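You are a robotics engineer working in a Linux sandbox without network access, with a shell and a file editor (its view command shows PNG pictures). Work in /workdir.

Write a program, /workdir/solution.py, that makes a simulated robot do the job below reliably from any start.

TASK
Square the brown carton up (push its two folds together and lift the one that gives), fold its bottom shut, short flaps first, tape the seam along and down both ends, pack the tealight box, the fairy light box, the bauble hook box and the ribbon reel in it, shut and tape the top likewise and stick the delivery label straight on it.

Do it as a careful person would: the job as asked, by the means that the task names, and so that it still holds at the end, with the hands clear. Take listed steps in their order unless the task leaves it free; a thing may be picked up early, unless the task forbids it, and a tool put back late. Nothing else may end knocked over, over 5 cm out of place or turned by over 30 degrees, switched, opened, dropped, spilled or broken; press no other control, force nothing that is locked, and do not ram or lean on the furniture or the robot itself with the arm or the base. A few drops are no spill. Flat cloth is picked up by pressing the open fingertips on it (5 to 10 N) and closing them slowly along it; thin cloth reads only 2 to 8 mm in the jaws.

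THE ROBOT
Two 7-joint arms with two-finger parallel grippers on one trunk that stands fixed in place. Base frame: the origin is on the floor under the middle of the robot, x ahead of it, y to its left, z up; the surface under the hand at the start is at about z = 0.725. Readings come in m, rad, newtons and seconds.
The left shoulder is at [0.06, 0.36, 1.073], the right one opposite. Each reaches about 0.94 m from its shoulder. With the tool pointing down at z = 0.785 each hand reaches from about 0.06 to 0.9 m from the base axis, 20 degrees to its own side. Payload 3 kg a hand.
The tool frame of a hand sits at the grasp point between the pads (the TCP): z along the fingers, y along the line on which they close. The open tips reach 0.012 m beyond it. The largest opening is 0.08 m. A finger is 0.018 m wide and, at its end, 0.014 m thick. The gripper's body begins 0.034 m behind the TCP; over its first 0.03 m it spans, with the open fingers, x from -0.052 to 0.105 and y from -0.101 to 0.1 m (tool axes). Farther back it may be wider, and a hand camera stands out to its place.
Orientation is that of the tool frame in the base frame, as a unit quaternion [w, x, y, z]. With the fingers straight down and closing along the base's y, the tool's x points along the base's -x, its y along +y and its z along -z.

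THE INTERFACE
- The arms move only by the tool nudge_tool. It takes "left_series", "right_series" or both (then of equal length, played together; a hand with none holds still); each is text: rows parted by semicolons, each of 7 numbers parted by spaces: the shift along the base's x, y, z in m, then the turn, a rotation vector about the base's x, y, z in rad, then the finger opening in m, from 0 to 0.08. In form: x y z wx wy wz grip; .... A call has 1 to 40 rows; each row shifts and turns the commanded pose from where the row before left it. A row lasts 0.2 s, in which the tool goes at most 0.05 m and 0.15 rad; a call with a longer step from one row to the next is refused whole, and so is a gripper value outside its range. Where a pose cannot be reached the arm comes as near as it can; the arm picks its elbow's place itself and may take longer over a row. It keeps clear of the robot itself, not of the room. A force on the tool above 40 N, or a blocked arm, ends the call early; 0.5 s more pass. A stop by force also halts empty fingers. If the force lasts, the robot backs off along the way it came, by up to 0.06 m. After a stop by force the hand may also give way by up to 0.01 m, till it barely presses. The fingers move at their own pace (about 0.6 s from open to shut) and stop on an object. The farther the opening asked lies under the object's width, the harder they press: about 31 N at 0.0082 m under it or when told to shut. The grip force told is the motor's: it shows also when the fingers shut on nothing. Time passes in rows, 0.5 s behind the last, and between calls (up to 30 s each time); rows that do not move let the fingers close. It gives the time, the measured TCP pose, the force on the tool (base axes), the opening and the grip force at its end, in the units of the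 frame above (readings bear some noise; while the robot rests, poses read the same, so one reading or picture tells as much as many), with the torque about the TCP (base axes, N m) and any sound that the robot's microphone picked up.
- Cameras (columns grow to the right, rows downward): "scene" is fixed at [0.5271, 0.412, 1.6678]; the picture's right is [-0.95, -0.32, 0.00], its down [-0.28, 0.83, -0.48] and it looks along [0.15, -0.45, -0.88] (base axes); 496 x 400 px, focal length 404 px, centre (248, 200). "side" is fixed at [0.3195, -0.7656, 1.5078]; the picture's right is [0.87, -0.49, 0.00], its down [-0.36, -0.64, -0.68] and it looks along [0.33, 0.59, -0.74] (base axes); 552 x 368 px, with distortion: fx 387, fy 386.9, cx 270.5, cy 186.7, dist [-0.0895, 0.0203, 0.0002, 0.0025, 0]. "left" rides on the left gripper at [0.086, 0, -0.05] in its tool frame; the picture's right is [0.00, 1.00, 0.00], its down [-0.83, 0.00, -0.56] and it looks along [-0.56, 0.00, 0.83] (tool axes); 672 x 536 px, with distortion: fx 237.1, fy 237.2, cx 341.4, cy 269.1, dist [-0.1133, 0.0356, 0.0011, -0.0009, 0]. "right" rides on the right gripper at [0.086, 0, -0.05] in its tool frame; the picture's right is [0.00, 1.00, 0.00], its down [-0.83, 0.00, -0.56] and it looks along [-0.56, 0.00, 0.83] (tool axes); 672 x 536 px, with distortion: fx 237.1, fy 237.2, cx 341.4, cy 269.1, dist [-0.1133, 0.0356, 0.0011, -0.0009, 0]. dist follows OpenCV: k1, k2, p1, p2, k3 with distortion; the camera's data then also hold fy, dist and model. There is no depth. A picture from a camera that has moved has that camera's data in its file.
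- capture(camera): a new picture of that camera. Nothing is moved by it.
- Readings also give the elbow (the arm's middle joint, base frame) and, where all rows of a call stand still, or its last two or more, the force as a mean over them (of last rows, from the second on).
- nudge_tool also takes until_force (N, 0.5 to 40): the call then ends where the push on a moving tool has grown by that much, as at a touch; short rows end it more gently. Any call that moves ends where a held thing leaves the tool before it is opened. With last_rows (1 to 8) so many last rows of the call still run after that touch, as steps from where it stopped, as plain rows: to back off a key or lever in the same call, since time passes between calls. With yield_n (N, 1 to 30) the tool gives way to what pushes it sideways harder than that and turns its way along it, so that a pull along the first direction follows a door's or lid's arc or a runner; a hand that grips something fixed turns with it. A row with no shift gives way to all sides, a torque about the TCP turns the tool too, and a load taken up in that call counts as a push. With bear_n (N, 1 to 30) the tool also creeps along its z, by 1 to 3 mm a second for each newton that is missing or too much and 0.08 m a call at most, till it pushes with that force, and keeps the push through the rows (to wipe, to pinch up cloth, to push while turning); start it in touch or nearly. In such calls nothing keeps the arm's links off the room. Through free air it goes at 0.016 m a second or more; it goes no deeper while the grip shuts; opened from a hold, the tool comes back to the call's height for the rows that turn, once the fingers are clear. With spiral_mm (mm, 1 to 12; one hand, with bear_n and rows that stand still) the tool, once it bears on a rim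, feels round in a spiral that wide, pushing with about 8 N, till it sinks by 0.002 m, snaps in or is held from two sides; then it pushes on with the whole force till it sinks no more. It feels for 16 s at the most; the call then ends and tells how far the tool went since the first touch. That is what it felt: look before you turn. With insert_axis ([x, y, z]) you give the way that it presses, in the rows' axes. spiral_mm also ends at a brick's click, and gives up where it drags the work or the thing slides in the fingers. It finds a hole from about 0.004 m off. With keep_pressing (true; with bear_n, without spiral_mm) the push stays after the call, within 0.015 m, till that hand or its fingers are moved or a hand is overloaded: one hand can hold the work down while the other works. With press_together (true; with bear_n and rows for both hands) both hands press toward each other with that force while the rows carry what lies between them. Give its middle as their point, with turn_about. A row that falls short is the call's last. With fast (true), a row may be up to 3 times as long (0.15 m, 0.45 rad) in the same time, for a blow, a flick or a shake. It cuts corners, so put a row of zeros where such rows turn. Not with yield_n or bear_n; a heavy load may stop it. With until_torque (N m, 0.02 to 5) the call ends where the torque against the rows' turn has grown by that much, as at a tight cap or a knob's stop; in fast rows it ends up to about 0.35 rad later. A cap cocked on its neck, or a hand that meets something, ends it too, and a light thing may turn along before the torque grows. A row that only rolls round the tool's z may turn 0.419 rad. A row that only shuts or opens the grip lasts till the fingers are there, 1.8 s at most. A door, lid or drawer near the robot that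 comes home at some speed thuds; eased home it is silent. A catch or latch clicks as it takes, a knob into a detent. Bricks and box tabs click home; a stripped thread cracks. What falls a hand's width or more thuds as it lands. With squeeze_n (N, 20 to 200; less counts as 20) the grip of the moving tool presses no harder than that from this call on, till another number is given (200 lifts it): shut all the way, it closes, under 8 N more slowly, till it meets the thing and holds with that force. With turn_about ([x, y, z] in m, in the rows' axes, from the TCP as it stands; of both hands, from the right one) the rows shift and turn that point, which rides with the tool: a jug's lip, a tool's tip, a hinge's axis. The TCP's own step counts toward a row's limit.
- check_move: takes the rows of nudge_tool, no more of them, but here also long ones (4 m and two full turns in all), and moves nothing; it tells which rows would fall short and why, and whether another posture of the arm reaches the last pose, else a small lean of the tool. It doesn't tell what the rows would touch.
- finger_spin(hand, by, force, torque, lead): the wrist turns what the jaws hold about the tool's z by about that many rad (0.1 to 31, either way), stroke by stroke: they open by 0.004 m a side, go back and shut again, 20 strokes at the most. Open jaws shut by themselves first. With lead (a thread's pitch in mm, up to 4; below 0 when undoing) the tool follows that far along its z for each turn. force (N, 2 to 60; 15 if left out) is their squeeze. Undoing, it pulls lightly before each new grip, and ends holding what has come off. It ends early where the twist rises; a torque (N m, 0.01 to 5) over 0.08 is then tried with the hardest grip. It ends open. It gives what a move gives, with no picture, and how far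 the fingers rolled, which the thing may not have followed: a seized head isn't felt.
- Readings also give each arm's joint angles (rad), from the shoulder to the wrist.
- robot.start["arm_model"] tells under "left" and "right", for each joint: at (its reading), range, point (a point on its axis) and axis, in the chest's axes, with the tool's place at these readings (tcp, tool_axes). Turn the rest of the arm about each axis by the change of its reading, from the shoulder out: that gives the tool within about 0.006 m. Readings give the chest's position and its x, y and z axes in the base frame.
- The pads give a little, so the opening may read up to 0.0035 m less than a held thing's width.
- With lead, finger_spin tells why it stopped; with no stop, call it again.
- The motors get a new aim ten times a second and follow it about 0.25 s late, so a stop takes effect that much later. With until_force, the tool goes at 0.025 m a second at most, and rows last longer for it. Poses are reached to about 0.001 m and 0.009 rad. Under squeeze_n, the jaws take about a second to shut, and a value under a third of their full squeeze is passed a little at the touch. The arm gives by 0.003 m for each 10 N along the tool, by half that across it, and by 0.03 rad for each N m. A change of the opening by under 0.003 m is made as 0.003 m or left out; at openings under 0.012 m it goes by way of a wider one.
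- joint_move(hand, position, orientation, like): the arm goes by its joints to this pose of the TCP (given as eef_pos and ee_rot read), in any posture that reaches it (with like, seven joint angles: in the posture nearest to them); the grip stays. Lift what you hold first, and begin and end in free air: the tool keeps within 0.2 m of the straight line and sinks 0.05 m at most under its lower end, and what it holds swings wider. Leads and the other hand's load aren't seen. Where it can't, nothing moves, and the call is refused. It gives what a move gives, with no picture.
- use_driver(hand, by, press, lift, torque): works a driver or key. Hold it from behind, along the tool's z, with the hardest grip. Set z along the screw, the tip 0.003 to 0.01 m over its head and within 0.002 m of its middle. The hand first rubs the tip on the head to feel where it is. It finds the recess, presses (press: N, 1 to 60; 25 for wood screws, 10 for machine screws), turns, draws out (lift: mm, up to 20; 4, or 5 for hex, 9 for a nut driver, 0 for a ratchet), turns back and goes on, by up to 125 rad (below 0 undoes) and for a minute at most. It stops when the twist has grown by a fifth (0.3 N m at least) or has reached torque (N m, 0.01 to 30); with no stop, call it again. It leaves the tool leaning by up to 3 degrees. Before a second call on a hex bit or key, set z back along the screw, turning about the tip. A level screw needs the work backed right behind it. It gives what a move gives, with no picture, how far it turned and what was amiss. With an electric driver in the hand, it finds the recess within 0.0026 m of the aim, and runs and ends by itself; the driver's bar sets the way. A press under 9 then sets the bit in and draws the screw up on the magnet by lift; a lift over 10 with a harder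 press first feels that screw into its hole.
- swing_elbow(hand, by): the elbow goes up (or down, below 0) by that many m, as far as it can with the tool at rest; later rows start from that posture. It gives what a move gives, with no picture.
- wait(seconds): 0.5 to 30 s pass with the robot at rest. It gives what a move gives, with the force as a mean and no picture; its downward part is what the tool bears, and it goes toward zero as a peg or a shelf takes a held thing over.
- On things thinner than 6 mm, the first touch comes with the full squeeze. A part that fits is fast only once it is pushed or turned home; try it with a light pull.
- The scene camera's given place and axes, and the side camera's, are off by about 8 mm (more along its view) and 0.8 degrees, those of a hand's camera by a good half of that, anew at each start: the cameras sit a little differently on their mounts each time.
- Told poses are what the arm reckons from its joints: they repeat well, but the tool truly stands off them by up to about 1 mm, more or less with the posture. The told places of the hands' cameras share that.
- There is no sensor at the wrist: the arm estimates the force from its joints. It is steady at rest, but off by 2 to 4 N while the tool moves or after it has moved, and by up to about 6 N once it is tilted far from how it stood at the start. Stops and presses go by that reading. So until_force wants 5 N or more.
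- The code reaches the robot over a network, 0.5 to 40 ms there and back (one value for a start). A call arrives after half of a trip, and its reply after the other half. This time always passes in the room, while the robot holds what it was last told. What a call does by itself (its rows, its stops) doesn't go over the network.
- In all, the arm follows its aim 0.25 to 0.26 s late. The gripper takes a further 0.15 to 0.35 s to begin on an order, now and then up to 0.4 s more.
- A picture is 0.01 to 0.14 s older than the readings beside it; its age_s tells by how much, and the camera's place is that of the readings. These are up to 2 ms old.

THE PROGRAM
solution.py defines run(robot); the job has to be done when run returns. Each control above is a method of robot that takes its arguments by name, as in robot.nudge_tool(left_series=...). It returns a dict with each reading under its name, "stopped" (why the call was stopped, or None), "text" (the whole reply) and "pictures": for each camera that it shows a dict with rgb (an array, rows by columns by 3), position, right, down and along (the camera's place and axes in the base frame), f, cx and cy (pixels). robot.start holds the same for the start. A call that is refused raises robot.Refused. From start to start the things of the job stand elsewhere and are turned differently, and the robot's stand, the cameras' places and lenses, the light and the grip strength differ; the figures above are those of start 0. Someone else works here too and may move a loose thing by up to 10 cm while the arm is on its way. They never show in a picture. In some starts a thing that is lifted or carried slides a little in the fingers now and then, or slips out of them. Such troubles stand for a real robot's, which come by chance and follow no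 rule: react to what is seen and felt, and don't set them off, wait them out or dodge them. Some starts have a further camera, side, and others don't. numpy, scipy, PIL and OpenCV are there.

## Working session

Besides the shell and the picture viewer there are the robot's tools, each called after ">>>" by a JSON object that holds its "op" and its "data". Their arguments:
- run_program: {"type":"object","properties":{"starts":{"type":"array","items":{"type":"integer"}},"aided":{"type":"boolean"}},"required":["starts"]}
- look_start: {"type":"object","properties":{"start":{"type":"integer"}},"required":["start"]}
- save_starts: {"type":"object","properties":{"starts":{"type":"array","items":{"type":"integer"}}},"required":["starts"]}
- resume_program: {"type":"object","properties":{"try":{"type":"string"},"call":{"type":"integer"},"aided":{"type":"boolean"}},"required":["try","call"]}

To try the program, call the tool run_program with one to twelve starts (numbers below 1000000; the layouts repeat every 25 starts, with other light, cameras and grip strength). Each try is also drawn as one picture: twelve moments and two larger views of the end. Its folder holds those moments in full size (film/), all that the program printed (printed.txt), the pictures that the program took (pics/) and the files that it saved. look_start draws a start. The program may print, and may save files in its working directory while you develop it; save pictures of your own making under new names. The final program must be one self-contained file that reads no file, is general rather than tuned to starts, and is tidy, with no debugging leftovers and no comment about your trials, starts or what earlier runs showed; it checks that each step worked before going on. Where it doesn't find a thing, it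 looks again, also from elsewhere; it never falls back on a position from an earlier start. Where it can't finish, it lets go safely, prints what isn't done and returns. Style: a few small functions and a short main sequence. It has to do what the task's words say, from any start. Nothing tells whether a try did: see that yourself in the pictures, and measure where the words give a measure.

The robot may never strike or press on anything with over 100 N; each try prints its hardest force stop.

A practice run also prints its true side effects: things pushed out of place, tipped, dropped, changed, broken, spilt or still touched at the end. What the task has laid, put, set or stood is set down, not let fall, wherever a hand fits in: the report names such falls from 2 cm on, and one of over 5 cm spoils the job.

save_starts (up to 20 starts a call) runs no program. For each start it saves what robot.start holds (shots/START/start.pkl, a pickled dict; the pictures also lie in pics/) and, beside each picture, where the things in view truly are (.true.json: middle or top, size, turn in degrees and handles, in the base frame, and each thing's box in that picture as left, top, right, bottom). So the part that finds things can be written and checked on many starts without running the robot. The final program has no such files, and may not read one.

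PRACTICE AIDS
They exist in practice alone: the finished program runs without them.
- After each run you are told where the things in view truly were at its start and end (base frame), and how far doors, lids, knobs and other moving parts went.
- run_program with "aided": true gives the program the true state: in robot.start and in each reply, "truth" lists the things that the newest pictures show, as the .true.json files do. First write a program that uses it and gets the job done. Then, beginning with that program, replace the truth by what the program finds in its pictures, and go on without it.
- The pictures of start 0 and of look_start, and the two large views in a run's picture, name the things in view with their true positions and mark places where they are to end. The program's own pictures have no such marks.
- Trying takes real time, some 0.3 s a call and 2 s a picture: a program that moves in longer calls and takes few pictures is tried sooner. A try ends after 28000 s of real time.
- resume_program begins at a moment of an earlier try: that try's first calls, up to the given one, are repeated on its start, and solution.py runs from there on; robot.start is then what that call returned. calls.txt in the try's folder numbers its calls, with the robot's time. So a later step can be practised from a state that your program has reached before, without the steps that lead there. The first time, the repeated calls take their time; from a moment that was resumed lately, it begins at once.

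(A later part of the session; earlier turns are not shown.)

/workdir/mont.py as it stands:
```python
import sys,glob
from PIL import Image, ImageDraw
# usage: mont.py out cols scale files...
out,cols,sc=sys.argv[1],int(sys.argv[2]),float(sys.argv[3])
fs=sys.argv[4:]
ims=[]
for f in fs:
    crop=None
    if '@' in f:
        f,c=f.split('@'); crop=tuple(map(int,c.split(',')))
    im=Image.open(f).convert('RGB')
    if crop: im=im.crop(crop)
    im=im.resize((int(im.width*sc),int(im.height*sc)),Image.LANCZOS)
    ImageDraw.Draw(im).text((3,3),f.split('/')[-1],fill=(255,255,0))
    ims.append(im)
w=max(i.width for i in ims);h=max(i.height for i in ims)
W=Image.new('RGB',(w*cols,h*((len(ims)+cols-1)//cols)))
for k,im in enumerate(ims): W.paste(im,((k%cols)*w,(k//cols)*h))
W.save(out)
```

```bash
cd /workdir && sed -n 1,420p src/4_steps.py
```

```text
# ---------------------------------------------------------------- common moves

def park(bench, *hands):
    arms = bench.arms
    rest = {hand: Pose(vec(0.64, -0.04 + 0.46 * SIDE[hand], 1.06), DOWN, 0.08) for hand in hands}
    try:
        arms.travel(**rest)
    except Trouble as e:
        print('   park', e)
        if min(arms.goal[hand].p[2] for hand in hands) < 1.0:
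            raise
    for hand in hands:
        if arms.tangled(hand, 0.8) or np.linalg.norm(arms.goal[hand].p - rest[hand].p) > 0.01:
            print('   untangle', hand, arms.readings[hand + '_joint angles'])
            arms.untangle(hand, rest[hand])


def approach(bench, name, height=1.06, **hover):
    """Bring the hands to poses near the thing and look, until it is seen to have stayed where it was."""
    for _ in range(4):
        spot = bench.spot[name]
        bench.arms.travel(spot, height, **hover)
        if apart(spot, bench.look(name, *hover)) < 0.012:
            return bench.spot[name]
        height = 0
    raise Trouble(f'the {name} keeps moving')


def inspect_carton(bench):
    """Look at the squared carton from both sides."""
    level = MIDDLE[bench.stance] + 0.23
    return approach(bench, 'carton', **{hand: tip((-0.02, 0.21 * s, level), aim(-90 * s, 12, 90 * s), 0.08)
                                        for hand, s in SIDE.items()})


def both(pose_of, *args):
    """Mirrored ways for the two hands, from a function of the side and each of the values."""
    return {hand: [pose_of(s, *values) for values in zip(*args)] for hand, s in SIDE.items()}


# ---------------------------------------------------------------- squaring the carton

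def room_to_open(spot, others):
    """How much room the flat carton and the hands at its folds have at a spot."""
    zones = [((-0.128, -FOLD, 0), (0.128, FOLD, 2)), ((-0.105, -FOLD - 0.045, 0), (0.105, FOLD + 0.035, 2)),
             ((-0.02, -FOLD - 0.085, 0), (0.02, FOLD + 0.04, 2))]
    return gap(seen_from(spot, others), zones)


def make_room(bench):
    """Slide the flat carton, under the fingertips, to where both its folds are free."""
    arms = bench.arms
    for _ in range(7):
        others = bench.points('carton')
        spots = [WORK * (1, 1, 0) + offset for offset in itertools.product((-0.005, 0.015), np.arange(-0.08, 0.1, 0.01), range(-12, 13, 4))]
        goal = max(spots, key=lambda spot: min(room_to_open(spot, others), 0.03) - 0.05 * apart(spot, WORK))
        if room_to_open(goal, others) < 0.012:
            move_aside(bench, min(GOODS, key=lambda name: room_to_open(goal, bench.points_of(name))), 0.16)
            continue
        if apart(bench.spot['carton'], goal) < 0.04 and room_to_open(bench.spot['carton'], others) > min(room_to_open(goal, others), 0.02) - 0.01:
            return
        press = tip((0, -0.035, TABLE + 0.025), DOWN, 0.08)
        spot = approach(bench, 'carton', 0.95, right=shifted(press, 0.18 * Z))
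        arms.move(spot, right=[press])
        arms.shift('right', -0.025 * Z, until_force=6)
        press.p[2] = arms.goal['right'].p[2]
        arms.move(spot + 1.05 * (goal - spot), right=[press], step=0.008, turn=2, bear_n=8)
        arms.shift('right', 0.22 * Z)
        print('   drag goal', goal.round(3), 'room', round(room_to_open(goal, others), 3), 'got', bench.look('carton', 'right').round(3))


def on_folds(opening, rise, left_lean, right_lean, slide, lift, squeeze):
    """A finger edge of each hand in the groove of a fold, for a carton opened and tipped by these angles."""
    hinge = vec(0, FOLD - LENGTH + slide, TABLE + CARD + lift)
    left = hinge + LENGTH * vec(0, cos(rise), sin(rise)) + 0.0007 * max(0, cos(opening)) * Z
    right = hinge + WIDTH * vec(0, -cos(opening - rise), sin(opening - rise))
    right -= vec(0, 0.001 * sin(opening), 0.0025 * max(0, cos(opening)))
    inward = squeeze * (right - left) / np.linalg.norm(right - left)
    poses = []
    for point, R in ((left + inward, aim(90, left_lean, 90)), (right - inward, aim(-90, right_lean, -90))):
        poses.append(tip(point - FINGER * R[:, 0], R, 0.05))
    return poses


def follow_folds(arms, keys, first_spot, last_spot=None, step=0.01):
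    keys = np.array(keys, float)
    shares = np.linspace(0, 1, 5 * len(keys) - 4)[1:]
    ways = []
    for share in shares:
        key = [np.interp(share, np.linspace(0, 1, len(keys)), column) for column in keys.T]
        spot = first_spot if last_spot is None else first_spot + share * (last_spot - first_spot)
        ways.append([placed(spot, pose) for pose in on_folds(*key)])
    arms.move(left=[left for left, _ in ways], right=[right for _, right in ways], step=step, turn=3)


def open_up(bench):
    """Push the folds together, lift the one that gives, bend the corners past square and stand the carton on end."""
    arms = bench.arms
    left, right = on_folds(2, 0, 10, 15, 0, 0, -0.007)
    spot = approach(bench, 'carton', 0.95, left=shifted(left, 0.13 * Z), right=shifted(right, 0.13 * Z))
    arms.move(spot, left=[shifted(left, 0.008 * Z)], right=[shifted(right, 0.008 * Z)], step=0.03)
    error = {}
    for hand in SIDE:
        arms.shift(hand, -0.016 * Z, until_force=6, step=0.002)
        p, R, _ = arms.goal[hand]
        error[hand] = np.clip(p[2] + TIP * R[2, 2] - FINGER * abs(R[2, 0]) - TABLE - 0.0002, -0.002, 0.002) * Z
        print('   table', hand, error[hand][2].round(4), arms.force(hand))
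        arms.shift(hand, 0.002 * Z)
    for opening, squeeze in ((2, -0.007), (2, 0.006), (6, 0.006), (6, 0.011), (10, 0.009), (15, 0.005)):
        poses = on_folds(opening, 0, 10, 15, 0, 0, squeeze)
        arms.move(spot, **{hand: [shifted(pose, error[hand])] for hand, pose in zip(SIDE, poses)}, step=0.003)
        print('   open', opening, arms.force('left'), arms.force('right'))
    raised, bent = (35, 0, 15, 15, 0, 0.045, 0.002), (135, 43, 80, 32, -0.04, 0.008, 0.002)
    follow_folds(arms, [(15, 0, 10, 15, 0, 0, 0.005), (35, 0, 15, 15, 0, 0.008, 0.002), raised], spot)
    print('   raised', arms.force('left'), arms.force('right'))
    goal = vec(*at(WORK, 0.0365 * Y)[:2], WORK[2])
    follow_folds(arms, [raised, (55, 0, 37, 15, -0.02, 0.045, 0.002), (85, 14, 55, 21, -0.04, 0.03, 0.002),
                        (110, 25, 73, 25, -0.04, 0.015, 0.002), bent], spot, goal)
    arms.wait(20)
    print('   bent', arms.force('left'), arms.force('right'))
    follow_folds(arms, [bent, (115, 62, 45, 48, 0, 0.008, 0.002), (100, 74, 25, 58, 0.03, 0.003, 0.002),
                        (90, 78, 15, 58, 0.04, 0.0005, 0.002), (84, 76, 15, 56, 0.04, 0.0005, 0.002)], goal)
    left, right = arms.goal['left'], arms.goal['right']
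    arms.move(left=[shifted(left, vec(0, 0.02, 0.03))], right=[shifted(right, vec(0, -0.025, 0.02))], step=0.01)
    arms.move(left=[shifted(left, vec(0, 0.08, 0.06))], right=[shifted(right, vec(0, -0.06, 0.13))])
    bench.stance, bench.spot['carton'] = ON_END, WORK.copy()
    inspect_carton(bench)


# For each stance: the hands' roll at the start, the grip from the carton's middle, and the wrists' lean.
ROLLS = {ON_END: (-90, vec(0, 0, 0.046), 0), BOTTOM_UP: (-35, vec(-0.046, 0, 0), 0),
         ON_OTHER_END: (-90, vec(-0.026, 0, 0.038), 12)}


def roll_over(bench):
    """Take the carton by its long walls between both hands, turn it by a quarter and set it down."""
    arms = bench.arms
    start, offset, lean = ROLLS[bench.stance]
    hold = -0.008 if lean else -0.006

    def clasp(side, point, turned, spare):
        reach = WIDTH / 2 + CARD + FINGER * sin(lean) + spare
        return tip(point + side * reach * Y, rot(Y, start + turned) @ aim(90 * side, 90 - lean, 90 * side), 0.08 if lean else 0.06)

    first = MIDDLE[bench.stance] * Z + offset
    last = MIDDLE[bench.stance + 1] * Z + rot(Y, 90) @ offset
    spot = approach(bench, 'carton', **{hand: clasp(s, first + 0.06 * Z, 0, 0.08) for hand, s in SIDE.items()})
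    arms.move(spot, **both(clasp, [first], [0], [0.025]))
    arms.move(spot, **both(clasp, [first], [0], [hold]), step=0.005)
    print('   clasp', lean, hold, arms.force('left'), arms.force('right'))
    if arms.force('left')[1] - arms.force('right')[1] < 4:
        raise Trouble('the hands did not meet the carton')

    def swing(side, share):
        point = vec(first[0] + share * (last[0] - first[0]), 0, TABLE + 0.225)
        if lean:
            point[2] = TABLE + first[2] - TABLE + (last[2] - TABLE) * sin(90 * share) - (first[2] - TABLE) * (1 - cos(90 * share)) + 0.015
        return placed(spot + share * (WORK - spot), clasp(side, point, 90 * share, hold))

    arms.move(**both(swing, np.linspace(0, 1, 17)), step=0.02)
    print('   turned', arms.force('left'), arms.force('right'), arms.heard); arms.heard = ''
    arms.move(WORK, **both(clasp, [last + 0.015 * Z], [90], [hold]), step=0.02)
    arms.move(WORK, **both(clasp, [last - 0.0005 * Z] * 2, [90, 90], [hold, 0.015]), step=0.005)
    arms.move(WORK, **both(clasp, [last + 0.03 * Z], [90], [0.07]))
    bench.stance, bench.spot['carton'] = bench.stance + 1, WORK.copy()
    if bench.stance == ON_OTHER_END:
        bench.flaps, bench.under = bench.under, bench.flaps
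    inspect_carton(bench)


# ---------------------------------------------------------------- flaps

def rim(bench):
    """The height of the long flaps' creases."""
    return MIDDLE[bench.stance] + HEIGHT / 2


def on_flap(bench, out, angle, radius, R, grip, inside=False):
    """The fingertips against a flap that stands at the angle (0 upright, 90 shut), so far from its crease."""
    is_long = abs(out[1])
    crease = out * (WIDTH if is_long else LENGTH) / 2 + (rim(bench) - (0 if is_long else STEP)) * Z
    face = (out * cos(angle) + Z * sin(angle)) * (-1 if inside else 1)
    along = Z * cos(angle) - out * sin(angle)
    bulk = FINGER * abs(face @ R[:, 0]) + (0.012 + grip / 2) * abs(face @ R[:, 1])
    if not inside:
        overhang = max(0, face @ R[:, 2]) / max(0.3, -along @ R[:, 2]) if angle < 0 else 0
        bulk += CARD / 2 + (FLAP - radius) * overhang
    return tip(crease + radius * along + bulk * face, R, grip)


def from_side(side, lean):
    return aim(-90 * side, lean, 90 * side)


def from_end(side, angle=0):
    """The left hand works the near short flap and the right hand the far one, leaning back where that is far out."""
    return aim(0, 33, 180) if side > 0 else aim(180, np.interp(angle, (-60, -15), (12, 0)), 180)


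def sweep(bench, pose_of, first, last, back, hold, wide=0):
    """Both hands swing a pair of flaps, so that their pushes cancel, and hold them until the creases have set."""
    arms = bench.arms
    start = {hand: shifted(pose_of(s, first), -s * wide * X) for hand, s in SIDE.items()}
    spot = approach(bench, 'carton', **{hand: shifted(pose, 0.1 * Z) for hand, pose in start.items()})
    arms.move(spot, **{hand: [pose] for hand, pose in start.items()}, step=0.03)
    arms.move(spot, **both(pose_of, np.linspace(first, last, 18)), step=0.012)
    print('   swept', arms.force('left'), arms.force('right'))
    arms.wait(hold)
    arms.move(spot, **both(pose_of, np.linspace(last, back, 6)[1:]), step=0.02)
    arms.move(**{hand: [shifted(arms.goal[hand], vec(0, y * s, 0.09)) for y in (0, 0.09)] for hand, s in SIDE.items()})


def spread_long_flaps(bench):
    def push(side, angle):
        return on_flap(bench, side * Y, angle, np.interp(angle, (-100, -60, 0), (0.047, 0.051, 0.066)), from_side(side, np.interp(angle, (-35, 9), (14, 23))), 0.04, True)
    sweep(bench, push, 9, -100, -35, 3)


def spread_short_flaps(bench):
    def push(side, angle):
        R = aim(0, np.interp(angle, (-50, 0), (22, 33)), 180) if side > 0 else from_end(side)
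        return on_flap(bench, -side * X, angle, np.interp(angle, (-85, 0), (0.05, 0.066)), R, 0, True)
    sweep(bench, push, 12, -85, -25, 5)


def fold_short_flaps(bench, first):
    def push(side, angle):
        return on_flap(bench, -side * X, angle, np.interp(angle, (20, 115), (0.058, 0.045)), from_end(side, angle), 0)
    sweep(bench, push, first, 108, 35, 15, 0.025 if first < -20 else 0)


def fold_long_flaps(bench):
    """The right hand keeps both short flaps down until the left has folded a long one over them."""
    arms = bench.arms

    def push(side, angle, lean=45):
        return on_flap(bench, side * Y, angle, np.interp(angle, (30, 90), (0.059, 0.045)), from_side(side, lean), 0.05)

    def beside(side):
        return [shifted(push(side, -62), vec(0, 0.05 * side, 0.06)), shifted(push(side, -62), vec(0, 0.02 * side, -0.004))]

    hold = tip((0, -0.045, rim(bench) - 0.002), aim(90), 0.08)
    spot = approach(bench, 'carton', left=shifted(beside(1)[0], 0.06 * Z), right=shifted(hold, 0.12 * Z))
    arms.move(spot, right=[shifted(hold, 0.055 * Z)], left=beside(1))
    arms.move(spot, right=[hold], step=0.01)
    print('   hold', arms.force('right'))
    arms.move(spot, left=[push(1, angle) for angle in range(-62, 59, 6)], step=0.01)
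    arms.move(spot, right=[shifted(hold, 0.1 * Z), shifted(beside(-1)[0], 0.06 * Z), *beside(-1)])
    arms.move(spot, left=[push(1, angle, np.interp(angle, (58, 90), (45, 8))) for angle in range(62, 91, 4)], step=0.01)
    arms.shift('left', -0.004 * Z, step=0.003)
    print('   A down', arms.force('left'))
    arms.move(spot, right=[push(-1, angle) for angle in range(-62, 95, 6)], step=0.01)
    arms.wait(8)
    arms.move(spot, **both(lambda s, angle: push(s, angle, 8 if s > 0 else 45), range(90, 19, -10)), step=0.012)
    arms.move(**{hand: [shifted(arms.goal[hand], vec(0, 0.06 * s, 0.08))] for hand, s in SIDE.items()})


def shut_flaps(bench, short_from):
    fold_short_flaps(bench, short_from)
    inspect_carton(bench)
    fold_long_flaps(bench)
    inspect_carton(bench)


# ---------------------------------------------------------------- tape

# The hand leans back until the handle's tail all but rests against it, so that the nose cannot droop.
GUN_GRASP = Pose(HANDLE, aim(0, 20, 180), 0.05)


def take_gun(bench):
    arms = bench.arms
    spot = approach(bench, 'tape gun', right=shifted(GUN_GRASP._replace(R=DOWN), 0.14 * Z))
    arms.move(spot, right=[shifted(GUN_GRASP, 0.05 * Z), shifted(GUN_GRASP, 0.01 * Z)], step=0.03)
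    arms.move(spot, right=[GUN_GRASP], step=0.004)
    print('   at gun', arms.force('right'))
    arms.grip('right', 0, squeeze_n=200)
    gun_report(bench, 'gun gripped')
    arms.shift('right', 0.02 * Z, step=0.01)
    arms.shift('right', 0.18 * Z, step=0.03)
    gun_report(bench, 'gun lifted')


def gun_report(bench, tag, hands=('right',)):
    arms = bench.arms
    t = bench.truth(hands, tag).get('red tape gun')
    p, R, _ = arms.pose('right')
    if t:
        c, h = (np.array(t['centre']) - p) @ R, (np.array(t['handles'][0]) - p) @ R
        print('   ' + tag, arms.width('right'), arms.readings['right_finger_force'], 'centre', c.round(4), 'droop', np.degrees(np.arctan2(c[2] - h[2], h[0] - c[0])).round(1), 'twist', np.degrees(np.arctan2(c[1] - h[1], np.hypot(c[2] - h[2], h[0] - c[0]))).round(1))


def put_gun_back(bench):
    arms = bench.arms
    spot, grasp = bench.spot['tape gun'], GUN_GRASP._replace(grip=None)
    arms.move(turn=6, right=[shifted(arms.goal['right'], (rim(bench) + 0.26 - arms.goal['right'].p[2]) * Z)])
    arms.move(WORK, right=[with_gun((-0.03, -0.3, rim(bench) + 0.03), 0)], turn=6)
    arms.move(spot, right=[shifted(grasp, 0.22 * Z), shifted(grasp, 0.03 * Z)], turn=6)
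    gun_report(bench, 'gun back')
    arms.move(spot, right=[shifted(grasp, 0.0005 * Z)], step=0.005)
    arms.grip('right', 0.05)
    arms.shift('right', 0.15 * Z)
    print('   gun was', spot, 'is', bench.look('tape gun', 'right'))


def with_gun(point, tilt):
    """The pose that has the gun's roller at the point, its nose swung from straight down toward the robot."""
    gun = rot(Y, tilt) @ aim(-90, 90, -90) @ DOWN
    return Pose(np.asarray(point, float) - gun @ (ROLLER - HANDLE), gun @ GUN_GRASP.R, None)


def run_tape(bench):
    """Up the far wall, along the seam and down the near wall, while the left hand holds the flaps shut."""
    arms = bench.arms
    top, end = rim(bench) + CARD / 2, LENGTH / 2 + CARD
    R = aim(0, 12, 180)

    def press(angle):
        radius = np.interp(angle, (35, 90), (0.058, 0.05))
        half = WIDTH / 2 - radius * sin(angle) + CARD / 2 * cos(angle)
        return tip((-0.058, 0, rim(bench) + radius * cos(angle) + CARD / 2 * sin(angle)), R, min(0.08, 2 * half))

    def roll(step, *path):
        arms.move(spot, right=[with_gun((x, 0, top + z), tilt) for x, z, tilt in path], step=step)
        print('   roll', np.round(path[-1], 3), arms.force('right'), arms.readings['right_moment'][1], arms.width('right'), arms.heard)
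        arms.heard = ''

    arms.move(bench.spot['carton'], right=[with_gun((end + 0.02, -0.26, top + 0.05), 10)], turn=6)
    arms.settle('right')
    spot = approach(bench, 'carton', left=shifted(press(35), 0.07 * Z))
    gun_report(bench, 'gun staged', SIDE)
    arms.move(spot, left=[press(35)])
    arms.move(spot, left=[press(angle) for angle in range(40, 91, 5)], step=0.006)
    arms.shift('left', -0.01 * Z, step=0.003)
    print('   pressed', arms.force('left'))
    arms.move(spot, right=[with_gun((end + 0.035, y, top + z), 10) for y, z in ((-0.12, 0.045), (0, 0.025), (0, -0.047))])
    roll(0.004, (end + 0.016, -0.047, 10), (end + 0.003, -0.043, 10), (end - 0.004, 0, 10))
    roll(0.004, (end - 0.005, 0.012, 10), (end - 0.012, 0.016, 6), (end - 0.04, 0.008, -4))
    gun_report(bench, 'gun over')
    steady = tip((0.02, 0.054, top - 0.006), from_side(1, 25), 0.07)
    arms.move(spot, left=[shifted(press(90), 0.05 * Z), tip((-0.05, 0.22, top + 0.09), R), shifted(steady, vec(0, 0.15, 0.08)),
                          shifted(steady, 0.06 * Z), shifted(steady, 0.018 * Z)])
    arms.move(spot, left=[steady], step=0.004)
    print('   steady', arms.force('left'))
    roll(0.008, (0, 0.0075, -6), (0.008 - end, 0.0075, -6))
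    gun_report(bench, 'gun on top')
    roll(0.004, (-end, 0.012, -6), (-end - 0.006, 0.013, -30), (-end - 0.013, 0.007, -62), (-end - 0.013, 0.001, -62))
    roll(0.004, (-end - 0.003, -0.002, -62), (-end + 0.001, -0.033, -62))
    gun_report(bench, 'gun down')
    roll(0.005, (-end - 0.005, -0.042, -42), (-end - 0.009, -0.044, -30))
    roll(0.005, (-end - 0.05, -0.044, -30))
    arms.move(spot, left=[shifted(steady, 0.1 * Z)])
    park(bench, 'left')


def tape(bench):
    take_gun(bench)
    run_tape(bench)
    put_gun_back(bench)
    inspect_carton(bench)
    top = rim(bench)
    bench.arms.travel(bench.spot['carton'], top + 0.12, left=tip((-0.2, 0, top + 0.05), aim(0), 0.08), right=tip((0.17, 0, top + 0.05), aim(180, 12, 180), 0.08))
    bench.truth(SIDE, 'ends')
    inspect_carton(bench)


# ---------------------------------------------------------------- goods

# Where each good goes: how far from its middle it is held and with what lean it is picked up;
# then the fingertips in the carton, the lean about the jaws' line and the lean along the carton.
Slot = namedtuple('Slot', 'offset pick_lean point lean tilt')
SLOTS = {'tealight box': Slot(0.03, 8, (0.024, -0.026, TABLE + 0.055), 22, 16),
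         'fairy light box': Slot(0.025, 3, (-0.027, -0.024, TABLE + 0.056), 22, -16),
         'ribbon reel': Slot(0, 20, (0.002, -0.037, TABLE + 0.066), 20, 0),
         'bauble hook box': Slot(0.008, 3, (0.002, 0.025, TABLE + 0.062), 3, 0)}
Grasp = namedtuple('Grasp', 'hand pose width')


def grasp_on(name, hand, turn, lean, tilt=0, skew=0, offset=0, depth=0.011):
    """A pinch on the top of a good, in its own frame; a positive lean raises the hand camera."""
    length, width, height = GOODS[name]
    width = length if turn % 180 == 90 else width
    R = rot(Z, turn + skew) @ rot(X, tilt) @ aim(0, lean)
    point = rot(Z, turn) @ vec(-offset, 0, TABLE + height - depth)
    return Grasp(hand, tip(point, R, min(0.08, width + 0.026 + abs(skew) / 2000)), width)


def stretch(hand, pose):
    """The distance from the shoulder to the wrist."""
    return np.linalg.norm(pose.p - 0.21 * pose.R[:, 2] - SHOULDER * (1, SIDE[hand], 1))


def feasible(grasps, spot, others):
    """Those of the grasps on a good at the spot that are within reach and have room, with that room."""
    for grasp in grasps:
        pose = placed(spot, grasp.pose)
        twist = swing_and_twist(grasp.hand, pose.R)[3] * SIDE[grasp.hand]
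        if stretch(grasp.hand, pose) < 0.775 and -215 < twist < 95:
            room = hand_gap(pose, others)
            if room > 0.002:
                yield grasp, min(room, 0.012)


def turns_for(name, quarters):
    length, width, _ = GOODS[name]
    return range(0, 360, 20 if length == width else 90 if quarters and length < 0.07 else 180)


def packing_grasps(name):
    return [grasp_on(name, 'left', turn, SLOTS[name].pick_lean, offset=SLOTS[name].offset) for turn in turns_for(name, False)]


def carrying_grasps(name):
    """All kinds of grasp, the plainest first."""
    length, width, height = GOODS[name]
    slants = ((0, 0),) if length == width else ((0, 0), (0, 15), (0, -15), (12, 0), (-12, 0), *itertools.product((12, -12), (15, -15)))
    return [grasp_on(name, hand, turn, lean, tilt, skew, depth=min(height / 2, height - 0.016))
            for hand in SIDE for tilt, skew in slants for lean in (0, -12, -22, -28, 15, 25, 35, 45, 55)
            for turn in turns_for(name, True) if skew == 0 or turn % 180 == 0]
```

```bash
cd /workdir && sed -n 420,600p src/4_steps.py && cat src/5_dev.py && cat vt.py && cat lk.py
```

```text
def obstacles(bench, name):
    """Points on all other things, and on whatever may stand behind the goods."""
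    back = max(0.9, at(bench.spot[name], cloud(good_shape(name)))[:, 0].max()) + 0.02
    board = slab(vec(back, bench.spot[name][1] - 0.2, TABLE), 0.4 * Y, vec(0.1, 0, 0.25), 0.001 * X)
    return np.concatenate([bench.points(name), cloud([board], 0.02)])


def choose_grasp(bench, name, grasps):
    spot = bench.spot[name]
    options = sorted(feasible(grasps, spot, obstacles(bench, name)), key=lambda option: -option[1])
    for grasp, _ in options[:40]:
        pose = placed(spot, grasp.pose)
        if bench.arms.reaches(grasp.hand, bench.arms.route(grasp.hand, pose, 0.98)):
            return grasp
    raise Trouble(f'the {name} cannot be gripped')


class Moved(Trouble): pass


def pick(bench, name, grasp):
    arms, hand = bench.arms, grasp.hand
    spot = approach(bench, name, 0.98, **{hand: shifted(grasp.pose, 0.1 * Z)})
    arms.move(spot, **{hand: [shifted(grasp.pose, 0.03 * Z), grasp.pose]}, step=0.025)
    if apart(spot, bench.look(name, hand)) > 0.01:
        print('   MOVED', name, spot, bench.spot[name])
        arms.shift(hand, 0.1 * Z)
        raise Moved()
    arms.grip(hand, 0, squeeze_n=25)
    arms.shift(hand, 0.05 * Z, step=0.025)
    print('   picked', name, arms.width(hand), grasp.width)
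    if not -0.006 < arms.width(hand) - grasp.width < 0.012:
        raise Trouble(f'the {name} is not in the hand')


def free_spot(bench, name, grasp, limit):
    """A spot left of the limit that the carrying hand reaches and from which the good can be packed."""
    others, here = bench.points(name), bench.spot[name]
    outline = np.concatenate(good_shape(name)[0])
    box = [(outline.min(axis=0), outline.max(axis=0) + Z)]
    spots = [vec(x, y, here[2] + turn) for x in np.arange(0.6, 0.81, 0.02) for turn in range(-100, 101, 20)
             for y in np.arange(0.08, 0.35 if grasp.hand == 'left' else 0.19, 0.02)]
    spots = [spot for spot in spots if (at(spot, outline).min(axis=0) > (0.57, limit, 0)).all()]
    for spot in sorted(spots, key=lambda spot: 0.3 * apart(spot, here) - min(spot[1], 0.25) + max(spot[0], 0.72)):
        if gap(seen_from(spot, others), box) > 0.02 and all(
                any(room > 0.005 for _, room in feasible(grasps, spot, others)) for grasps in ([grasp], packing_grasps(name))):
            way = [shifted(placed(place, grasp.pose), lift * Z) for place, lift in ((here, 0.22), (here, 0.1), (spot, 0.1), (spot, 0), (spot, 0.32))]
            if bench.arms.reaches(grasp.hand, way):
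                return spot
    raise Trouble(f'there is no room for the {name}')


def move_aside(bench, name, limit):
    arms = bench.arms
    park(bench, 'left', 'right')
    grasp = choose_grasp(bench, name, carrying_grasps(name))
    hand, goal = grasp.hand, free_spot(bench, name, grasp, limit)
    print('   bring', name, hand, swing_and_twist(hand, placed(bench.spot[name], grasp.pose).R).round(), goal)
    pick(bench, name, grasp)
    arms.travel(goal, TABLE + 0.12, **{hand: shifted(grasp.pose, 0.012 * Z, 0)})
    arms.shift(hand, -0.02 * Z, until_force=6, step=0.004)
    arms.grip(hand, grasp.pose.grip)
    arms.shift(hand, 0.12 * Z)
    bench.spot[name] = goal
    print('   now at', bench.look(name, hand).round(3))
    park(bench, hand)


def packable(bench, name):
    return any(feasible(packing_grasps(name), bench.spot[name], obstacles(bench, name)))


def clear_behind(bench):
    """Fetch the goods that would be out of reach behind the squared carton."""
    for name in GOODS:
        if bench.spot[name][1] < 0.12 and not packable(bench, name):
            move_aside(bench, name, bench.spot['carton'][1] + FOLD + 0.05)


def pack(bench, name):
    arms, slot = bench.arms, SLOTS[name]
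    if not packable(bench, name):
        move_aside(bench, name, 0.05)
    grasp = choose_grasp(bench, name, packing_grasps(name))
    pick(bench, name, grasp)
    pose = tip(slot.point, rot(Y, -slot.tilt) @ aim(90, slot.lean, 90))
    spot = approach(bench, 'carton', 0.98, left=shifted(pose, 0.17 * Z))
    arms.move(spot, left=[shifted(pose, 0.04 * Z)], step=0.03)
    arms.move(spot, left=[pose], step=0.01)
    print('   in', arms.force('left'), {k: bench.truth(['left'], 'held').get(name, {}).get(k) for k in ('centre',)}, bench.T.get(name, {}).get('foot_top_z'))
    arms.grip('left', grasp.width + 0.014)
    arms.move(spot, left=[shifted(pose, 0.04 * Z)], step=0.015)
    arms.move(spot, left=[shifted(pose, 0.17 * Z)])
    t = bench.truth(['left'], 'packed').get(name)
    print('   packed', t and (seen_from(spot, t['centre']).round(3), t['yaw'], t['tilt'], t['foot_top_z']), arms.heard); arms.heard = ''
    del bench.spot[name]


# ---------------------------------------------------------------- label

def flat_hand(point, slope, grip=None):
    """Fingers one above the other, pointing along x and down by the slope."""
    return tip(point, aim(90, 90 - slope, 180), grip)


def peel_label(bench):
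    arms = bench.arms
    end = vec(-LABEL[0] / 2, 0, FEEDER)
    spot = approach(bench, 'label', right=flat_hand(end + (-0.04, 0, 0.11), 55, 0.03))
    for slope in range(33, 58, 5):
        way = [flat_hand(end + offset, slope) for offset in ((-0.022, 0, 0), (0.012, 0, 0), (0.019, 0, 0.007), (-0.002, 0, 0.08))]
        if arms.reaches('right', [placed(spot, pose) for pose in way]):
            break
    print('   slope', slope, spot)
    arms.move(spot, right=way[:1])
    arms.move(spot, right=way[1:3], step=0.008)
    bench.truth(['right'], 'at label')
    arms.grip('right', 0, squeeze_n=200)
    arms.move(spot, right=way[3:], step=0.005)
    arms.move(spot, right=[flat_hand(end + (-0.03, 0, 0.16), 45)], step=0.02)
    t = bench.truth(['right'], 'label held').get('delivery label')
    print('   label', arms.width('right'), t and (seen_from(spot, t['centre']).round(3), t['yaw'], t['tilt']))


def stick_label(bench):
    arms = bench.arms
    top, strip = rim(bench) + CARD / 2, LABEL[0] / 3
    far = vec(LABEL[0] / 2 - 0.02, 0.03, top)

    def lay(share):
        slopes = vec(52 * (1 - share) ** 2, 46 * (1 - share), 35 + 15 * share)
        back = vec(strip, strip, 0.02) @ np.c_[-cos(slopes), 0 * slopes, sin(slopes)]
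        return flat_hand(far + back, slopes[2])

    pin = tip(far + (-0.012, 0.022, 0.002), aim(90, 70, 90), 0)
    arms.travel(bench.spot['carton'], top + 0.15, right=flat_hand((0.1, -0.2, top + 0.14), 50))
    arms.move(bench.spot['carton'], right=[shifted(lay(0), 0.06 * Z)])
    spot = approach(bench, 'carton', left=shifted(pin, vec(0, 0.12, 0.05)))
    arms.move(spot, right=[lay(0)], step=0.02)
    arms.move(spot, right=[lay(share) for share in np.linspace(0.125, 1, 8)], step=0.004)
    bench.truth(SIDE, 'laid')
    arms.move(spot, left=[shifted(pin, 0.025 * Z)], step=0.03)
    arms.move(spot, left=[pin], step=0.004)
    print('   pinned', arms.force('left'))
    arms.grip('right', 0.008)
    arms.move(spot, right=[shifted(lay(1), vec(-0.03, 0, 0.018)), shifted(lay(1), vec(-0.07, 0, 0.065))], step=0.005)
    bench.truth(SIDE, 'let go')
    arms.move(spot, left=[shifted(pin, 0.03 * Z), shifted(pin, vec(0, 0.15, 0.08))])
    park(bench, 'left', 'right')
    dab = tip(far * (0, 1, 1), aim(0), 0.035)
    arms.travel(spot, top + 0.1, right=shifted(dab, vec(far[0] - strip / 2, 0, 0.03)))
    for k in range(3):
        x = far[0] - strip * (k + 0.5)
        arms.move(spot, right=[shifted(dab, vec(x, 0, z)) for z in (0.03, 0.008)], step=0.02)
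        arms.move(spot, right=[shifted(dab, vec(x, 0, z)) for z in (-0.004, -0.004)], step=0.004)
        print('   dab', arms.force('right'))
        arms.shift('right', 0.034 * Z)
    inspect_carton(bench)
    t = bench.T.get('delivery label')
    print('   label', t and (seen_from(bench.spot['carton'], t['centre']).round(3), t['yaw'], t['tilt'], t['foot_top_z']))


import base64, pickle, traceback
RESUME = None
STOP = None
class Counting:
    def __init__(s, robot): s.robot, s.n, s.start, s.Refused = robot, 0, robot.start, robot.Refused
    def __getattr__(s, k):
        def f(**a):
            s.n += 1; return getattr(s.robot, k)(**a)
        return f

def print(*a):
    with open('log.txt', 'a') as f: f.write(' '.join(map(str, a)) + '\n')

def run(robot):
    np.set_printoptions(suppress=True, linewidth=200)
    robot = Counting(robot); first = 0
    if RESUME and 'left_eef_pos' not in robot.start: robot.start = robot.wait(seconds=0.5)
    bench = Bench(robot)
    if RESUME:
        sts = [pickle.loads(base64.b64decode(r)) for r in RESUME]
        st = min(sts, key=lambda st: sum(np.linalg.norm(st['goal'][h][0] - robot.start[h + '_eef_pos']) for h in SIDE) + abs(st.get('time', 0) - robot.start['time']) * ('time' in st))
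        first = st.pop('index'); robot.n += st.pop('calls'); st.pop('time', 0)
        bench.arms.goal = {h: Pose(*g) for h, g in st.pop('goal').items()}; bench.__dict__.update(st); bench.arms.settle(*SIDE)
    def survey(bench): bench.survey()
    def ready(bench): inspect_carton(bench); park(bench, 'right')
    def done(bench): park(bench, 'left', 'right')
    plan = [(survey,), (make_room,), (clear_behind,), (open_up,), (roll_over,), (spread_long_flaps,), (shut_flaps, -15), (tape,),
            (roll_over,), (roll_over,), (spread_long_flaps,), (spread_short_flaps,), (ready,), *[(pack, n) for n in GOODS], (shut_flaps, -58), (tape,), (peel_label,), (stick_label,), (done,)]
    for k, (f, *a) in list(enumerate(plan))[first:STOP]:
        st = {n: v for n, v in bench.__dict__.items() if n not in ('robot', 'arms', 'T')}
        pickle.dump(dict(st, index=k, calls=robot.n, time=bench.arms.readings['time'], goal={h: tuple(g) for h, g in bench.arms.goal.items()}), open(f'stage{k:02d}.pkl', 'wb'))
        print(f'== {k} {f.__name__} {a or ""} call {robot.n} t={bench.arms.readings["time"]}')
        try:
            for h in SIDE:
                if bench.arms.tangled(h) and f is not stick_label: print('   tangled', h, bench.arms.readings[h + '_joint angles']); park(bench, h)
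            try: f(bench, *a)
            except Moved: f(bench, *a)
        except Trouble as e:
            print('TROUBLE', str(e)[:300], [f'{t.name}:{t.lineno}' for t in traceback.extract_tb(e.__traceback__)]); bench.truth(SIDE, 'trouble'); return
"""vision test helpers"""
import pickle,glob,numpy as np,cv2,sys,time
np.set_printoptions(suppress=True,linewidth=200,precision=4)
def lib(*parts):
    g={}; exec(''.join(open(f'/workdir/src/{p}.py').read() for p in parts),g); return g
def looks(run,tag='*'): return sorted(glob.glob(f'/workdir/runs/{run}/look*_{tag}.pkl'))
def load(f): return pickle.load(open(f,'rb'))
RUNS=[d.split('/')[-1] for d in sorted(glob.glob('/workdir/runs/0[45]*')) if len(glob.glob(d+'/look*survey.pkl'))>=4]
def true_spot(name,T,stance=None):
    """exact-ish spot from truth (None if not listed)"""
    if name!='carton':
        t=T.get({'tape gun':'red tape gun','label':'delivery label'}.get(name,name))
        return t and np.array([*t['centre'][:2],t['yaw']+(90 if name=='label' else 0)])
    b,f=T.get('brown carton back wall'),T.get('brown carton')
    if stance is None:
        if not b: return None
        yaw=f['yaw']+90 if f else np.degrees(np.arctan2(-b['axis'][1],-b['axis'][0])); a=np.radians(yaw)
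        return np.array([b['centre'][0]-.075*np.sin(a),b['centre'][1]+.075*np.cos(a),yaw])
    if not(b and f): return None
    c=(np.array(f['centre'])+b['centre'])/2; d=np.array(f['centre'])-b['centre']
    yaw=(np.degrees(np.arctan2(d[1],d[0]))+45)%90-45
    if stance in(1,3): yaw=(f['yaw']+45)%90-45
    return np.array([c[0],c[1],yaw])
"""lk.py out cols scale run:idx[:cam][@crop]... montage of look pickles"""
import sys,glob,pickle,cv2,os,subprocess
fs=[]
for a in sys.argv[4:]:
    crop=''
    if '@' in a: a,crop=a.split('@'); crop='@'+crop
    r,i,*c=a.split(':'); L=sorted(glob.glob(f'runs/{r.replace("_","_start")}{"" if "_" in r else "*"}/look*.pkl')); f=L[int(i)] if i.startswith('-') else [x for x in L if f'look{int(i):03d}' in x][0]
    d=pickle.load(open(f,'rb'))
    for cam in c or d['pics']:
        o=f'/tmp/{r}_{os.path.basename(f)[4:-4]}_{cam}.png'; cv2.imwrite(o,d['pics'][cam]['rgb'][...,::-1]); fs.append(o+crop)
subprocess.run(['python3','mont.py',*sys.argv[1:4],*fs])
```

```bash
cd /workdir && ls && ls runs | tail -40 && ls runs/050_start2 | head -120 && df -h . | tail -1
```

```text
__pycache__
dev
dry.py
dryall.sh
fake.py
geo.py
kin.py
lk.py
mk.sh
mont.py
pics
runs
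shots
solution.py
src
start0
tab.py
v
vt.py
038_start18
039_start18
040_start18
041_start18
042_start18
043_start18
044_start18
045_start18
046_start18
047_start18
047_start5
047_start7
048_start0
048_start1
048_start18
048_start3
048_start5
048_start7
049_start0
049_start1
049_start18
049_start3
049_start5
049_start7
050_start10
050_start12
050_start13
050_start17
050_start19
050_start2
050_start21
050_start22
050_start23
050_start4
050_start6
050_start8
051_start2
052_start19
053_start2
054_start2
calls.txt
film
film.png
log.txt
look001_survey.pkl
look002_survey.pkl
look003_survey.pkl
look004_survey.pkl
look005_carton.pkl
look006_carton.pkl
look007_carton.pkl
look008_carton.pkl
look009_carton.pkl
look010_carton.pkl
look011_carton.pkl
look012_carton.pkl
look013_carton.pkl
look014_carton.pkl
look015_carton.pkl
look016_tape_gun.pkl
look017_gun_gripped.pkl
look018_gun_lifted.pkl
look019_carton.pkl
look020_gun_staged.pkl
look021_gun_on_wall.pkl
look022_gun_on_top.pkl
look023_gun_back.pkl
look024_tape_gun.pkl
look025_carton.pkl
look026_carton.pkl
look027_carton.pkl
look028_carton.pkl
look029_carton.pkl
look030_carton.pkl
look031_carton.pkl
look032_carton.pkl
look033_tealight_box.pkl
look034_tealight_box.pkl
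look035_carton.pkl
look036_held.pkl
look037_packed.pkl
look038_fairy_light_box.pkl
look039_fairy_light_box.pkl
look040_carton.pkl
look041_held.pkl
look042_packed.pkl
look043_bauble_hook_box.pkl
look044_bauble_hook_box.pkl
look045_bauble_hook_box.pkl
look046_bauble_hook_box.pkl
look047_bauble_hook_box.pkl
look048_carton.pkl
look049_held.pkl
look050_packed.pkl
look051_ribbon_reel.pkl
look052_ribbon_reel.pkl
look053_carton.pkl
look054_held.pkl
look055_packed.pkl
look056_carton.pkl
look057_carton.pkl
look058_carton.pkl
look059_carton.pkl
look060_carton.pkl
look061_tape_gun.pkl
look062_gun_gripped.pkl
look063_gun_lifted.pkl
look064_carton.pkl
look065_gun_staged.pkl
look066_gun_on_wall.pkl
look067_gun_on_top.pkl
look068_gun_back.pkl
look069_tape_gun.pkl
look070_carton.pkl
look071_carton.pkl
look072_label.pkl
look073_at_label.pkl
look074_label_held.pkl
look075_carton.pkl
look076_laid.pkl
look077_let_go.pkl
look078_trouble.pkl
pics
printed.txt
solution.py
stage00.pkl
stage01.pkl
stage02.pkl
stage03.pkl
stage04.pkl
stage05.pkl
stage06.pkl
stage07.pkl
stage08.pkl
stage09.pkl
stage10.pkl
stage11.pkl
stage12.pkl
stage13.pkl
stage14.pkl
stage15.pkl
stage16.pkl
stage17.pkl
stage18.pkl
stage19.pkl
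stage20.pkl
/dev/vda        252G  5.9G   76G   8% /
```

```bash
cd /workdir && python3 lk.py /tmp/m.png 4 0.7 050_2:1:left 050_2:2:left 050_2:3:left 050_2:4:left 050_2:1:right 050_2:2:right 050_2:3:right 050_2:4:right && cat geo.py | head -60
```

```text
import numpy as np, cv2, pickle
def load(f): return pickle.load(open(f,'rb'))
def Kd(p): return np.array([[p['f'],0,p['cx']],[0,p.get('fy',p['f']),p['cy']],[0,0,1.]]), np.array(p.get('dist',np.zeros(5)),float)
def Rc(p): return np.c_[p['right'],p['down'],p['along']]
def ray(p,uv):
    K,d=Kd(p); n=cv2.undistortPointsIter(np.array(uv,float).reshape(-1,1,2),K,d,None,None,(3,30,1e-9)).reshape(-1,2)
    return np.c_[n,np.ones(len(n))]@Rc(p).T
def onz(p,uv,z):
    r=ray(p,uv); return p['position']+r*((z-p['position'][2])/r[:,2])[:,None]
def proj(p,P):
    K,d=Kd(p); c=(np.array(P,float).reshape(-1,3)-p['position'])@Rc(p)
    x=c[:,0]/c[:,2];y=c[:,1]/c[:,2];r2=x*x+y*y
    k=1+d[0]*r2+d[1]*r2*r2+d[4]*r2**3
    xd=x*k+2*d[2]*x*y+d[3]*(r2+2*x*x); yd=y*k+d[2]*(r2+2*y*y)+2*d[3]*x*y
    return np.c_[K[0,0]*xd+K[0,2],K[1,1]*yd+K[1,2]]
def tri(obs):
    A=np.zeros((3,3));b=np.zeros(3)
    for p,uv in obs:
        r=ray(p,uv)[0]; r/=np.linalg.norm(r); M=np.eye(3)-np.outer(r,r); A+=M; b+=M@p['position']
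    P=np.linalg.solve(A,b)
    return P,[np.round(proj(p,P)[0]-uv,1) for p,uv in obs]
def ortho(p,o,ex,ey,w,h,res,grid=None):
    """picture resampled on the plane o + u*ex + v*ey"""
    u,v=np.meshgrid(np.arange(int(w/res))*res,np.arange(int(h/res))*res)
    P=np.array(o)+u[...,None]*np.array(ex)+v[...,None]*np.array(ey)
    m=proj(p,P.reshape(-1,3)).reshape(u.shape+(2,)).astype(np.float32)
    im=cv2.remap(p['rgb'],m[...,0],m[...,1],cv2.INTER_CUBIC)[...,::-1].copy()
    if grid:
        for k in range(int(w/grid)+1):
            for j in range(int(h/grid)+1):
                cv2.circle(im,(int(round(k*grid/res)),int(round(j*grid/res))),1,(0,255,0) if (k%5 or j%5) else (255,255,0),-1 if (k%5 or j%5) else 2)
    return im
```

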